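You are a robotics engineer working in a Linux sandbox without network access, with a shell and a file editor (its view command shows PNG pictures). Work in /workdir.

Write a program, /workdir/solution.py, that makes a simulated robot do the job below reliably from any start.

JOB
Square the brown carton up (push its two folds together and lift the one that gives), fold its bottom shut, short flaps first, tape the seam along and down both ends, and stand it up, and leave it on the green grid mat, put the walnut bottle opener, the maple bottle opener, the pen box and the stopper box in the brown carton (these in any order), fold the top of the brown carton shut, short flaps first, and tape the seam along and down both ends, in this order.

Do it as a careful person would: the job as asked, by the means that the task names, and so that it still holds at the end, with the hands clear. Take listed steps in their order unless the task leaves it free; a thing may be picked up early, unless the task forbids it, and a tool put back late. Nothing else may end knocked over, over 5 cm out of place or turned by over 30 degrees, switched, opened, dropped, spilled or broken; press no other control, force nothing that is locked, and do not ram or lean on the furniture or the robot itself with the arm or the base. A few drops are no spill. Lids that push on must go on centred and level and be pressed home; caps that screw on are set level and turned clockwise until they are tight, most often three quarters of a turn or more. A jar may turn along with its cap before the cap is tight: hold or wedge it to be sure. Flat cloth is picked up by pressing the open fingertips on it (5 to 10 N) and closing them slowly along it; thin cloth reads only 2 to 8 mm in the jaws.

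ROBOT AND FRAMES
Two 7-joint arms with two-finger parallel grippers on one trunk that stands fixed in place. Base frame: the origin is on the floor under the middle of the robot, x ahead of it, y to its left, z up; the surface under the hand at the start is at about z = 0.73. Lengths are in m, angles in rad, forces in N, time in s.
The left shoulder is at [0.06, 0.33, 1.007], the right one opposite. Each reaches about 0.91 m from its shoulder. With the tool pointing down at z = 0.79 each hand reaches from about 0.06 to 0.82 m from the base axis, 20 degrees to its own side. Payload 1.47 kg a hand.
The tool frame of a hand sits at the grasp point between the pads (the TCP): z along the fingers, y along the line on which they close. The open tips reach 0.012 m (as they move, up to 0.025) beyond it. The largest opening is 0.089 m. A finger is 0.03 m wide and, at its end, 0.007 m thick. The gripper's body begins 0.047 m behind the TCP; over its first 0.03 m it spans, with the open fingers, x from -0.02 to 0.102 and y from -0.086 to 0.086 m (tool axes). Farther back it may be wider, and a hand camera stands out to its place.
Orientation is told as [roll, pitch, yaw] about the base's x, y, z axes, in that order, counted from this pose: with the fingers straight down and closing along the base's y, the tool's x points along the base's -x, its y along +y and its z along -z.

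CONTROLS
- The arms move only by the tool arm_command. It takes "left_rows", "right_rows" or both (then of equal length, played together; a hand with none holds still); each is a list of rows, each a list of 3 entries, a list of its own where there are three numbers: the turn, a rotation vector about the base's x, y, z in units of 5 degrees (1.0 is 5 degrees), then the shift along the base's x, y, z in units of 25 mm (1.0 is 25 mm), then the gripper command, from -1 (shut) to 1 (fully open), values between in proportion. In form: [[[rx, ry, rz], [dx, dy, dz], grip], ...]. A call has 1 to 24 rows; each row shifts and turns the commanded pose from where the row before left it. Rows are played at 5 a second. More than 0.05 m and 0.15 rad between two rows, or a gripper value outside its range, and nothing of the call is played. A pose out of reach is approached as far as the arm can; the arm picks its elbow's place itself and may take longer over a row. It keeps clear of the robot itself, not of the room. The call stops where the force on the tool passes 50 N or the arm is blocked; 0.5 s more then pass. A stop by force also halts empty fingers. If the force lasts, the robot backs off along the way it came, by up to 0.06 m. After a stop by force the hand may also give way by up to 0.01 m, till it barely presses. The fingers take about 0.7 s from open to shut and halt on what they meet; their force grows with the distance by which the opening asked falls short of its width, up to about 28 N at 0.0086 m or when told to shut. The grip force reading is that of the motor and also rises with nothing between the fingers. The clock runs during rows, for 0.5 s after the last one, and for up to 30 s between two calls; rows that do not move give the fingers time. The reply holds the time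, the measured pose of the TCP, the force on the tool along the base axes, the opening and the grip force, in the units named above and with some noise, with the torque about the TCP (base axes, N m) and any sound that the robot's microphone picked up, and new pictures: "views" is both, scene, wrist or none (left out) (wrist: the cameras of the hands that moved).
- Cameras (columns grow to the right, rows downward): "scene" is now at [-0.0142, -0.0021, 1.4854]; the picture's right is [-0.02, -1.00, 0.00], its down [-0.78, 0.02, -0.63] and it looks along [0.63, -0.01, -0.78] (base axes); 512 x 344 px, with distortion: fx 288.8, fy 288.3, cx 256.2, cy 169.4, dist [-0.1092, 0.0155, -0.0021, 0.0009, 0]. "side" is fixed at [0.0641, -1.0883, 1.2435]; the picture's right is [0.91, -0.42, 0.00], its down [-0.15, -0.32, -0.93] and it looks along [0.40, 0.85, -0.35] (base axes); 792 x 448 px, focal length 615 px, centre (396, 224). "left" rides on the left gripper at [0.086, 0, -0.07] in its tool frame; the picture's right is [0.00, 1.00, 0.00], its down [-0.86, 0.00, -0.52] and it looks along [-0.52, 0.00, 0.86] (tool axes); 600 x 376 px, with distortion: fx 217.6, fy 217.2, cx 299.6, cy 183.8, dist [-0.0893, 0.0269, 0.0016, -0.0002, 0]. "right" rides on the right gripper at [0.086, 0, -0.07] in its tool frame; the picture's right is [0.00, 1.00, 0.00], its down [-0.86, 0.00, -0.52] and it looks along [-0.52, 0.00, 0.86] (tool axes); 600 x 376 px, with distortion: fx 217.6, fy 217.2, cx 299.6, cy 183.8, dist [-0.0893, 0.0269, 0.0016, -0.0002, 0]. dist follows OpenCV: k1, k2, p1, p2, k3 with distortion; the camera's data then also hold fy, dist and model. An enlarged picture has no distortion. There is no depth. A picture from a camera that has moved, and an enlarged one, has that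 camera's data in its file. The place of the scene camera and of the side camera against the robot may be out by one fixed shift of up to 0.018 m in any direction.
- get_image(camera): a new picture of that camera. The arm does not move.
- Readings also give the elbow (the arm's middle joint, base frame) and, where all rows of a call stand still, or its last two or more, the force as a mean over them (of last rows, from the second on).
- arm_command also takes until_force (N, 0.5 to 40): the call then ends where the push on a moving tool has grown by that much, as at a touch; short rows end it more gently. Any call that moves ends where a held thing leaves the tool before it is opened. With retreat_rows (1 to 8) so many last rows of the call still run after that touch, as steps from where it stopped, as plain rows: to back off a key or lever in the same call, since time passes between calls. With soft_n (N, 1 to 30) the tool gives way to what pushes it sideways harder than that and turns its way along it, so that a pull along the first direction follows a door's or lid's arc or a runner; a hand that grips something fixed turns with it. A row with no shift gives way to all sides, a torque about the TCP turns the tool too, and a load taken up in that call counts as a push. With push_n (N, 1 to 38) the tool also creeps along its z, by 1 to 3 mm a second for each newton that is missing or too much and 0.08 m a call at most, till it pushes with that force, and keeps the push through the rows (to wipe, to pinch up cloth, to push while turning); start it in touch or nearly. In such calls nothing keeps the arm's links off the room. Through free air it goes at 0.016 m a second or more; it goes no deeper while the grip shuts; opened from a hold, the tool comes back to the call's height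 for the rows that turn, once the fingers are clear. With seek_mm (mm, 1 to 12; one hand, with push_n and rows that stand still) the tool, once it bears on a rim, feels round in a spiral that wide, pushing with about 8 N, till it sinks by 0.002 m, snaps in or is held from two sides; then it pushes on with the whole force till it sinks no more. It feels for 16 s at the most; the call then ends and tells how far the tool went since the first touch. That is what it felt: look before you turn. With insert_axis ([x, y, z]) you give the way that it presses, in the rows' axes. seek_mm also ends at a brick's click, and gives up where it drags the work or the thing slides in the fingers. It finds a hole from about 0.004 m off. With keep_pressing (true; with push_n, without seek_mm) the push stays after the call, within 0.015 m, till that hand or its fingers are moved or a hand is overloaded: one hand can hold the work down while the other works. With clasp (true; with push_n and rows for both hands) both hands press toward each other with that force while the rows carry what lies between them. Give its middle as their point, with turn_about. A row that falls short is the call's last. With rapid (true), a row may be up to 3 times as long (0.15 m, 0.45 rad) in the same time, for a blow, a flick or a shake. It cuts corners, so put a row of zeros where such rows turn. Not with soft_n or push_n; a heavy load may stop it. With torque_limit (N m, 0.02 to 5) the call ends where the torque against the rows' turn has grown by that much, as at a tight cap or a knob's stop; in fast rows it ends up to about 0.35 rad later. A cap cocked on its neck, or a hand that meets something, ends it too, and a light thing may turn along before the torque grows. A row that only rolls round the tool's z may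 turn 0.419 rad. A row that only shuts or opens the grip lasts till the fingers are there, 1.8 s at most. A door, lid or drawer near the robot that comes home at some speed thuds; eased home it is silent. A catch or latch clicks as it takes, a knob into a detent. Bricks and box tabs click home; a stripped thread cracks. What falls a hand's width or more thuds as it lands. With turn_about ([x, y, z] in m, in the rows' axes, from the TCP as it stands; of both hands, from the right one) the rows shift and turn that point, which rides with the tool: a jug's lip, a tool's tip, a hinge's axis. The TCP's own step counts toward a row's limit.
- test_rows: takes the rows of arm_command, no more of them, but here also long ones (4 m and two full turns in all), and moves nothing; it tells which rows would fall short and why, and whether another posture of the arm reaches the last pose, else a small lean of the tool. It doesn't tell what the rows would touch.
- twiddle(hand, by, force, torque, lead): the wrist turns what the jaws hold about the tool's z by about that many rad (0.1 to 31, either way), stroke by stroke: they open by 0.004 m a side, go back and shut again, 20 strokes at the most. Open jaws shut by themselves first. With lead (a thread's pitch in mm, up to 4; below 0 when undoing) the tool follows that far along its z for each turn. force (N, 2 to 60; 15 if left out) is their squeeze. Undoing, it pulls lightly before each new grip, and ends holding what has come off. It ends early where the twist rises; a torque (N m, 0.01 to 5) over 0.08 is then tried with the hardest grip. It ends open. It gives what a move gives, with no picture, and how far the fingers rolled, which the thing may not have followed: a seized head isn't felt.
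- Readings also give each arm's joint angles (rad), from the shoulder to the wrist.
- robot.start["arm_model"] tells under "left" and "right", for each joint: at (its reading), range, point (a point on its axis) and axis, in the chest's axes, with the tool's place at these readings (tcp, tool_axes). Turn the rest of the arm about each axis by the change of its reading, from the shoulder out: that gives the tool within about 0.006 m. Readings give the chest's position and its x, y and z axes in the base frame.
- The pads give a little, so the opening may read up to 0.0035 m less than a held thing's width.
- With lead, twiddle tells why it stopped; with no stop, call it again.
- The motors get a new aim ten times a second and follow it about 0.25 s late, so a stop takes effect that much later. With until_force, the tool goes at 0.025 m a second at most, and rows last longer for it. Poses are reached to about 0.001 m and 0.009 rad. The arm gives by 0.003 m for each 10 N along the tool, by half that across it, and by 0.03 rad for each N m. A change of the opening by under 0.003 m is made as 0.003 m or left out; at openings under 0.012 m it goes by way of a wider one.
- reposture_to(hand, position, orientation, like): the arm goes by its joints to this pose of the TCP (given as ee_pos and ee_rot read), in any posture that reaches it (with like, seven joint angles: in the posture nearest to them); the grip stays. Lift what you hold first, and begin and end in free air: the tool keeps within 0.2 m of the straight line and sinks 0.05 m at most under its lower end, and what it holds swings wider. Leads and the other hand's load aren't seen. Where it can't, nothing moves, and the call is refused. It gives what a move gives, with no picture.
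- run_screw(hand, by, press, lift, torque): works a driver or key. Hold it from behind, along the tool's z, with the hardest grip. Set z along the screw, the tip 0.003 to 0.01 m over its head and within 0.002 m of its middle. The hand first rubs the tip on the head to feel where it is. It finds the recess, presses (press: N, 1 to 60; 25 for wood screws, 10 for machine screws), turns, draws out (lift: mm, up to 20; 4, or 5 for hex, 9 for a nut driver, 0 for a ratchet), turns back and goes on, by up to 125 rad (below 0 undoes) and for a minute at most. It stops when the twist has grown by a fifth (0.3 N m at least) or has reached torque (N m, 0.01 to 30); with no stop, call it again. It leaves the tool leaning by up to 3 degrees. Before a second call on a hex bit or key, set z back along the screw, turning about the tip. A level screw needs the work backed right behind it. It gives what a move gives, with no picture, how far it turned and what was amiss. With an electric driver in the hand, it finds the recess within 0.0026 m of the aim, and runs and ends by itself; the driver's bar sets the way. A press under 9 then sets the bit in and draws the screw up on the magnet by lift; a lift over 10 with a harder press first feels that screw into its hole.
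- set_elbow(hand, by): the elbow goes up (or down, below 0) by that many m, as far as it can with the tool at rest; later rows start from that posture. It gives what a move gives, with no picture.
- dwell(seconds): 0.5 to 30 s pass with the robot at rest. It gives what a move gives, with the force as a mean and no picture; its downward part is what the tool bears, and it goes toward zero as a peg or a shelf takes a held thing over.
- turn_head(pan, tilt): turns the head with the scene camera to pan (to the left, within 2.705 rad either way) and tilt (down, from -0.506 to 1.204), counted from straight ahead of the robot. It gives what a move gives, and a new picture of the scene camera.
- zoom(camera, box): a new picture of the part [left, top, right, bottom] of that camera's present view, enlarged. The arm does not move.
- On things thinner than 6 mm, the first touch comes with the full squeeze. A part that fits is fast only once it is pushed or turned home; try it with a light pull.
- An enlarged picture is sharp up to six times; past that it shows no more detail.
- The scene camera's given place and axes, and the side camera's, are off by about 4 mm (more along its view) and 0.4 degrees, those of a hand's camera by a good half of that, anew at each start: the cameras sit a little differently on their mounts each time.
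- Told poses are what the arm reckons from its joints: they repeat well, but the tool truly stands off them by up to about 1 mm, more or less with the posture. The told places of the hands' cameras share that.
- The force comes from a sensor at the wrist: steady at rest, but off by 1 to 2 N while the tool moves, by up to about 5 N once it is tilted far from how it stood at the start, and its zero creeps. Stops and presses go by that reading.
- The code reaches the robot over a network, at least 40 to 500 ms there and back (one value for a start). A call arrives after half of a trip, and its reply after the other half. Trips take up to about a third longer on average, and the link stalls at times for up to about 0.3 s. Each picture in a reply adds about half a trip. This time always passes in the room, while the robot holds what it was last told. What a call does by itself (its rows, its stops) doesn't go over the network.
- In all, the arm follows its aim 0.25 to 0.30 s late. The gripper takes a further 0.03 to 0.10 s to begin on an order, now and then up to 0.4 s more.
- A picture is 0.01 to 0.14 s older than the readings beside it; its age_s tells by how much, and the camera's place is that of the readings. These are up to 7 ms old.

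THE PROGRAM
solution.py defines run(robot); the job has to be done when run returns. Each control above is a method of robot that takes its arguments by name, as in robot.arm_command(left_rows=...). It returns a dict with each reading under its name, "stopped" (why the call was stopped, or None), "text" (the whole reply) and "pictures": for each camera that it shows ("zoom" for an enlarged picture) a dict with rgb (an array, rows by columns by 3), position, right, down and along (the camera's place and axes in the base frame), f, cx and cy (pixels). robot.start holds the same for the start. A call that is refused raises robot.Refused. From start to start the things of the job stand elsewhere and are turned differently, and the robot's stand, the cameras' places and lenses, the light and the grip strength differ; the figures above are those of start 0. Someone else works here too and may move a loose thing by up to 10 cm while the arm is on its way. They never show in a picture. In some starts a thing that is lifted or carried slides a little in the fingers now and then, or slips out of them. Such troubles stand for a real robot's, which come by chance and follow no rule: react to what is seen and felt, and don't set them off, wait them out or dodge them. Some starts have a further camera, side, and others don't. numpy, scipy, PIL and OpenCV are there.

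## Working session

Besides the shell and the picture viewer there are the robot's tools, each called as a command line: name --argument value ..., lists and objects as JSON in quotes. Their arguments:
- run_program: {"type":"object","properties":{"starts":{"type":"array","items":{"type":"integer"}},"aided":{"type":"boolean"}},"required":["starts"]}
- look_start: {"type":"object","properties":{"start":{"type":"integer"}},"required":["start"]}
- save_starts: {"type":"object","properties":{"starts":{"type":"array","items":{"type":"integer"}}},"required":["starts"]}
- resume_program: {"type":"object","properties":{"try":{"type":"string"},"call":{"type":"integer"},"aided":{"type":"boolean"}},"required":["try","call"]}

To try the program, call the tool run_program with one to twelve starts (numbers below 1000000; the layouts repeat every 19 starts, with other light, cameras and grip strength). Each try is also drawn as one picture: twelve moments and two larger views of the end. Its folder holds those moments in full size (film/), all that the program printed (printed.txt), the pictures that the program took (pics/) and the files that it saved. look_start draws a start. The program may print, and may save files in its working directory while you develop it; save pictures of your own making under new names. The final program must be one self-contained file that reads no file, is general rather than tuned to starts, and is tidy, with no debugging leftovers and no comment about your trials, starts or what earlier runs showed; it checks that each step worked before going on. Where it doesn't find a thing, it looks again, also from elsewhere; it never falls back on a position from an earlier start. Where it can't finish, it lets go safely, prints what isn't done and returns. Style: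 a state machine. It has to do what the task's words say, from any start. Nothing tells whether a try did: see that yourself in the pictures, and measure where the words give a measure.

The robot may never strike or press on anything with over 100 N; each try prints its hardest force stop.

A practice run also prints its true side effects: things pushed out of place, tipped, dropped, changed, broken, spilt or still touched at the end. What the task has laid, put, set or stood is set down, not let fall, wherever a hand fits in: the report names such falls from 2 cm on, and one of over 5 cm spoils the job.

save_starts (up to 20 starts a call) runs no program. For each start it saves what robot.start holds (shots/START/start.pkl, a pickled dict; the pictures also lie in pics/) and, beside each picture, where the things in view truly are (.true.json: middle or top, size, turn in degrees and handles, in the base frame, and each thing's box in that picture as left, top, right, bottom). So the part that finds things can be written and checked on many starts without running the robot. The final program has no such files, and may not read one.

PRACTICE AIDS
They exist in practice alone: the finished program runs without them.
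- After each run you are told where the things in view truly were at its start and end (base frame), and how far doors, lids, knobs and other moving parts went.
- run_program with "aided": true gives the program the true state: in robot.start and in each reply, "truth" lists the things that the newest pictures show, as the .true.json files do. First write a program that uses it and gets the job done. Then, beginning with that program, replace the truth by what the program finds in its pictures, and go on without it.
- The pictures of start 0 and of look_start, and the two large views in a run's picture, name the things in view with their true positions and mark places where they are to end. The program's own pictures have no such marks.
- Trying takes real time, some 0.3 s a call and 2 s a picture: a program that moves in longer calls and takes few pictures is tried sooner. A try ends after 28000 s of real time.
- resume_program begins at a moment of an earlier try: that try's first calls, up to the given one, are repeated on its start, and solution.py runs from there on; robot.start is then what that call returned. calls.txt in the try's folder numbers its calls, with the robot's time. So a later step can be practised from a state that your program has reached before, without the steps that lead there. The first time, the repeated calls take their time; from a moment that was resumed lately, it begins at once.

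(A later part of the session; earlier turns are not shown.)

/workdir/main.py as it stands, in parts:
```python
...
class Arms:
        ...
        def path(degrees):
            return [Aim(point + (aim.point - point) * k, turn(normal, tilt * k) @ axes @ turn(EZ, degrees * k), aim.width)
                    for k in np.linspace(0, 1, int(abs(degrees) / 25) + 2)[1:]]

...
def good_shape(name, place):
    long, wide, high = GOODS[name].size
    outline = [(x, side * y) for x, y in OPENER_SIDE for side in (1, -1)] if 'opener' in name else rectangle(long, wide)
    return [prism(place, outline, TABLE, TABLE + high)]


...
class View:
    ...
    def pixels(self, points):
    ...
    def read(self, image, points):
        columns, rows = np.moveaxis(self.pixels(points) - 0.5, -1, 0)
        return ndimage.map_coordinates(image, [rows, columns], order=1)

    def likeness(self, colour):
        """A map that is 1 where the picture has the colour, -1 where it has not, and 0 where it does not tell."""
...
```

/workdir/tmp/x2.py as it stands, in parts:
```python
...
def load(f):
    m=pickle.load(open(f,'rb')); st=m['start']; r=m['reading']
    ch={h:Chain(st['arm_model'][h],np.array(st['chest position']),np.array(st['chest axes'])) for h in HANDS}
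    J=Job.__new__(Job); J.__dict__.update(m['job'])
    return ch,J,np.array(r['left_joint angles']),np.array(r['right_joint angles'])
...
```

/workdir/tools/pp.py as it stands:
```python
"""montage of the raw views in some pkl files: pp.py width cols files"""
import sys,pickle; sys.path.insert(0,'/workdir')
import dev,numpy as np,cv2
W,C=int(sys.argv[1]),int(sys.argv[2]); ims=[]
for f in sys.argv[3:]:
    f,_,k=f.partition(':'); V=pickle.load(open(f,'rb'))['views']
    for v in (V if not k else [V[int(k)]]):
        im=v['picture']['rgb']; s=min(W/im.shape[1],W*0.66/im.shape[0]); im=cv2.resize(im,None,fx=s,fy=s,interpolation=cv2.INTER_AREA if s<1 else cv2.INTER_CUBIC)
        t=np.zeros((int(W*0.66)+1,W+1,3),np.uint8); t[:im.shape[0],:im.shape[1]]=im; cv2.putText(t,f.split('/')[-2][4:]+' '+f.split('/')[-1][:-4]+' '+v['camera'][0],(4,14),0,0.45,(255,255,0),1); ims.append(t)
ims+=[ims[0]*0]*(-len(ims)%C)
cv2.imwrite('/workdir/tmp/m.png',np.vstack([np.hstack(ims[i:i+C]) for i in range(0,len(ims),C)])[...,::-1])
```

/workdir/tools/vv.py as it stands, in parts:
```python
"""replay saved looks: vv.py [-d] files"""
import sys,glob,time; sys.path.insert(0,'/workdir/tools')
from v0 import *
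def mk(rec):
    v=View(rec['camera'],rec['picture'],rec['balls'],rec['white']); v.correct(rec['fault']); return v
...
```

```bash
cd /workdir
grep -A28 '^229 \|^230 ' runs/091_start178/log.txt | head -1 >/dev/null; awk '/^22[89] /{f=1} f' runs/091_start178/log.txt | grep -v 'back_off\|^==\|standing' | head -32 | cut -c1-250 | tools/st | cut -c1-200; ls runs/091_start178/v2[4-7]*; tools/py tools/pp.py 600 2 $(ls runs/091_start178/v26[0-9]_walnut.pkl | head -1):0 $(ls runs/091_start178/v26[0-9]_walnut.pkl | tail -1):0
```

```text
228 pick:1686 t594 L[0.508 0.147 0.815] F[-0.3 1.0 0.7] w70 
229 pick:1687 t597 L[0.534 0.144 0.762] F[-0.3 1.0 0.9] w70 
230 pick:1688 t600 L[0.534 0.144 0.762] F[-0.2 0.8 0.8] w43 
231 pick:1692 t601 L[0.509 0.15 0.842] F[0.0 1.3 0.8] w0 [wal in [-6, 3, 109]] stopped in row 5 (left hand): the held thing left the tool
!! pick: the walnut bottle opener slipped out of the left hand
238 to_hub:1739 t616 L[0.571 0.19 1.019] F[-2.1 2.0 1.5] w20 
240 look_in:1743 t620 L[0.594 -0.114 0.985] F[-2.1 1.9 1.4] w89 
 patch 0
242 go_on:1780 t624 L[0.572 0.187 1.02] F[-2.0 2.1 1.3] w89 
243 seek_good:1774 t627 L[0.36 0.52 1.12] F[-0.6 -0.2 0.7] w89 
 see walnut bottle opener scene 1 q83 n50 [] err [0.9 0.8] -0.4 sh90
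245 pick:1677 t631 L[0.45 0.164 0.961] F[0.0 0.9 0.8] w89 
246 pick:1678 t632 L[0.479 0.149 0.869] F[0.0 0.7 0.7] w70 
 see walnut bottle opener left 1 q61 n14 [] err [0.6 0.9] 0.3 sh90
248 pick:1686 t635 L[0.504 0.146 0.815] F[0.4 0.6 0.4] w70 
249 pick:1687 t639 L[0.528 0.144 0.763] F[0.2 1.2 1.7] w70 [wal at [516, 80, 741] y-97 t0] stopped in row 12 (left hand): TOUCH; the 
!! pick: a hand met something on its way
256 to_hub:1739 t654 L[0.571 0.189 1.02] F[-2.0 2.2 1.5] w89 
258 look_in:1743 t658 L[0.594 -0.111 0.986] F[-2.0 2.0 1.4] w89 
 patch 0
260 go_on:1780 t662 L[0.571 0.188 1.02] F[-1.9 2.0 1.5] w89 
261 seek_good:1774 t664 L[0.359 0.52 1.12] F[-0.5 0.0 0.2] w89 
 see walnut bottle opener scene 1 q66 n24 [] err [-0.3 0.5] -0.2 sh90
263 pick:1677 t668 L[0.418 0.104 0.961] F[0.1 0.9 1.1] w89 
264 pick:1678 t670 L[0.443 0.087 0.87] F[-0.1 1.1 0.9] w70 
266 seek:116 t672 L[0.402 0.087 0.909] F[-0.1 0.8 1.1] w70 
 see walnut bottle opener scene 4 q52/34/24/8 none
!! pick: the walnut bottle opener was not found
276 to_hub:1739 t688 L[0.571 0.188 1.02] F[-2.1 2.1 1.4] w89 
278 look_in:1743 t692 L[0.594 -0.11 0.986] F[-2.0 1.9 1.6] w89 
 patch 0
280 go_on:1780 t696 L[0.571 0.189 1.021] F[-2.2 2.1 1.7] w89 
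runs/091_start178/v244_walnut.pkl
runs/091_start178/v247_walnut.pkl
runs/091_start178/v255_standing.pkl
runs/091_start178/v257_standing.pkl
runs/091_start178/v262_walnut.pkl
runs/091_start178/v269_walnut.pkl
runs/091_start178/v275_standing.pkl
runs/091_start178/v277_standing.pkl
```

View /workdir/tmp/m.png

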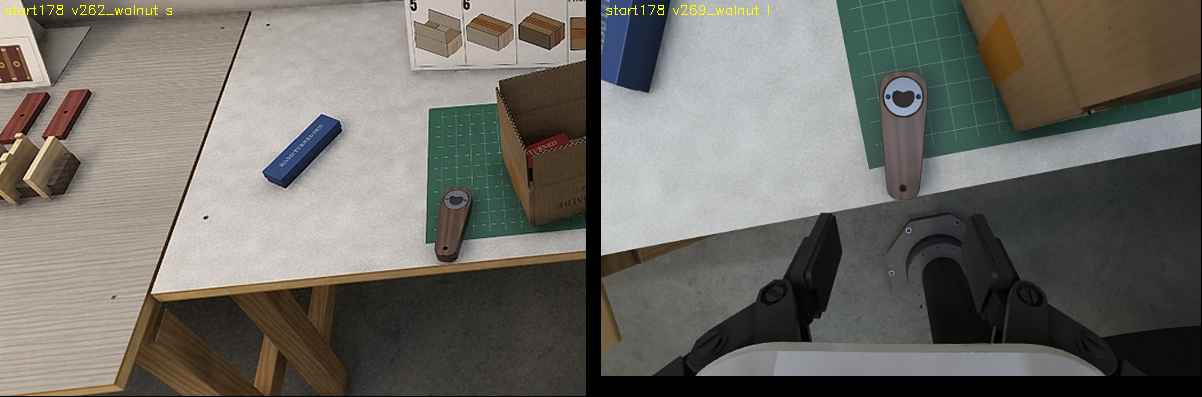

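```bash
cd /workdir; python3 - <<'E'
import re,glob,collections,numpy as np
Q=collections.defaultdict(list)
for f in glob.glob('runs/0[6-9]*/log.txt'):
    if int(f[5:8])<69: continue
    for l in open(f):
        m=re.match(r'\s+see (\w+)[\w ]*? (scene|left|right) (\d) q(\d+)',l)
        if m and m[1] in('walnut','maple','pen','stopper'): Q[m[1],m[2] if m[3]=='1' else 'multi'].append((int(m[4]),f[5:17]))
for k,v in sorted(Q.items()): v.sort(); print(k,len(v),'med',v[len(v)//2][0],[f'{q}@{s[:3]}_{s[-3:]}' for q,s in v[:7]])
E
cat tools/vv.py | head -12
tools/py - <<'E'
import sys; sys.path.insert(0,'/workdir/tools')
from vv import *
ims=[]
for f in ('runs/091_start178/v269_walnut.pkl','runs/091_start178/v247_walnut.pkl'):
    d=pickle.load(open(f,'rb')); v=mk(d['views'][0]); n='walnut bottle opener'; p=d['true']; u=v.pixels(M.good_shape(n,p)[0]); lo=np.maximum(u.min(0)-25,0).astype(int); hi=(u.max(0)+25).astype(int)
    for im in v.picture['rgb'],np.repeat((v.likeness(n)*127+128).astype(np.uint8)[...,None],3,2):
        im=im[lo[1]:hi[1],lo[0]:hi[0]]; s=min(320/im.shape[0],220/im.shape[1]); im=cv2.resize(im,None,fx=s,fy=s); t=np.zeros((322,222,3),np.uint8); t[:im.shape[0],:im.shape[1]]=im; ims.append(t)
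    P=np.array([p.at(x,y,0.011) for x in(-0.02,0,0.02) for y in(-0.01,0,0.01)]); print(np.round(np.c_[[v.read(v.tint[...,i]-v.white[i],P) for i in(0,1)]],2))
cv2.imwrite('tmp/m.png',np.hstack(ims)[...,::-1])
E
```

```text
('maple', 'left') 71 med 98 ['1@069_100', '1@069_101', '1@069_103', '1@069_104', '1@069_106', '1@069_107', '1@069_108']
('maple', 'multi') 1 med 0 ['0@069_109']
('maple', 'scene') 115 med 76 ['0@069_100', '0@069_101', '0@069_103', '0@069_104', '0@069_106', '0@069_107', '0@069_108']
('pen', 'left') 79 med 63 ['0@069_100', '0@069_106', '0@069_107', '0@069_107', '0@069_107', '0@069_107', '0@069_107']
('pen', 'scene') 75 med 91 ['0@069_100', '0@069_101', '0@069_103', '0@069_104', '0@069_107', '0@069_107', '0@069_107']
('stopper', 'left') 97 med 61 ['0@069_100', '0@069_100', '0@069_103', '0@069_104', '0@069_107', '0@069_108', '0@069_112']
('stopper', 'multi') 5 med 0 ['0@071_101', '0@071_101', '0@071_101', '0@071_101', '1@071_101']
('stopper', 'scene') 83 med 97 ['0@069_100', '0@069_100', '0@069_101', '0@069_103', '0@069_107', '0@069_111', '0@069_112']
('walnut', 'left') 68 med 73 ['0@069_100', '0@069_101', '0@069_103', '0@069_104', '0@069_106', '0@069_107', '0@069_108']
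('walnut', 'multi') 18 med 52 ['0@069_115', '0@075_135', '30@091_186', '48@091_178', '48@091_178', '48@091_178', '50@091_178']
('walnut', 'scene') 79 med 67 ['0@069_100', '0@069_101', '0@069_103', '0@069_106', '0@069_107', '0@069_108', '0@069_109']
"""replay saved looks: vv.py [-d] files"""
import sys,glob,time; sys.path.insert(0,'/workdir/tools')
from v0 import *
def mk(rec):
    v=View(rec['camera'],rec['picture'],rec['balls'],rec['white']); v.correct(rec['fault']); return v
def shape_of(name,p,more=(0,0,0,0)):
    if name in GOODS: return good_shape(name,p),name
    if name==GUN: return gun_shape(p),GUN
    return {'flat':lambda:lying_shape(Place(*p.point,p.yaw,2)),'opened':lambda:lying_shape(p),'standing':lambda:standing_shape(p,more)}[name.split()[0]](),'carton'
def flaps_of(T,up):
    k='top' if up else 'bottom'; return [T.get(f'brown carton {w} {k} flap',{}).get('now',0) for w in (('back','left','front','right') if up else ('front','left','back','right'))]
if __name__=='__main__':
[[ 0.1   0.14  0.15  0.09  0.12  0.12  0.12  0.03  0.11]
 [-0.01  0.03  0.03 -0.02  0.01  0.01  0.01 -0.07  0.01]]
[[ 0.09  0.14  0.14  0.09  0.12  0.12  0.12  0.05  0.12]
 [-0.02  0.02  0.03 -0.02  0.    0.02  0.01 -0.06  0.01]]
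```

View /workdir/tmp/m.png

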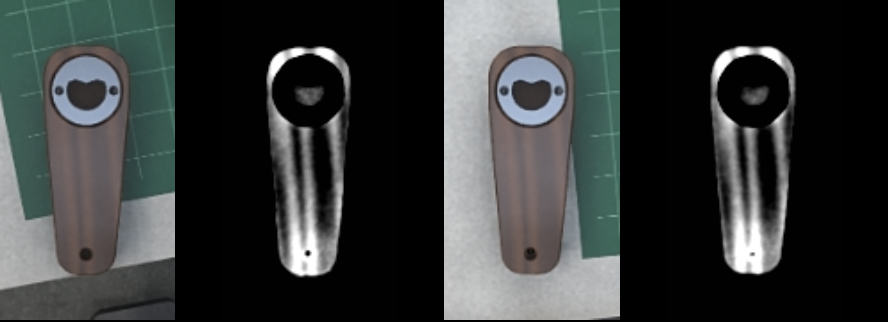

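```bash
cd /workdir && ls && wc -l src/*.py
```

```text
__pycache__
dev.py
exp_drop.py
exp_flip.py
exp_gundrop.py
exp_gunfar.py
exp_overfold.py
exp_short.py
exp_sq.py
exp_square.py
lib.py
main.py
pics
runs
shots
solution.py
src
start0
tapelib.py
tmp
tools
  394 src/a_base.py
  135 src/b_things.py
  354 src/c_eyes.py
  947 src/d_job.py
 1830 total
```

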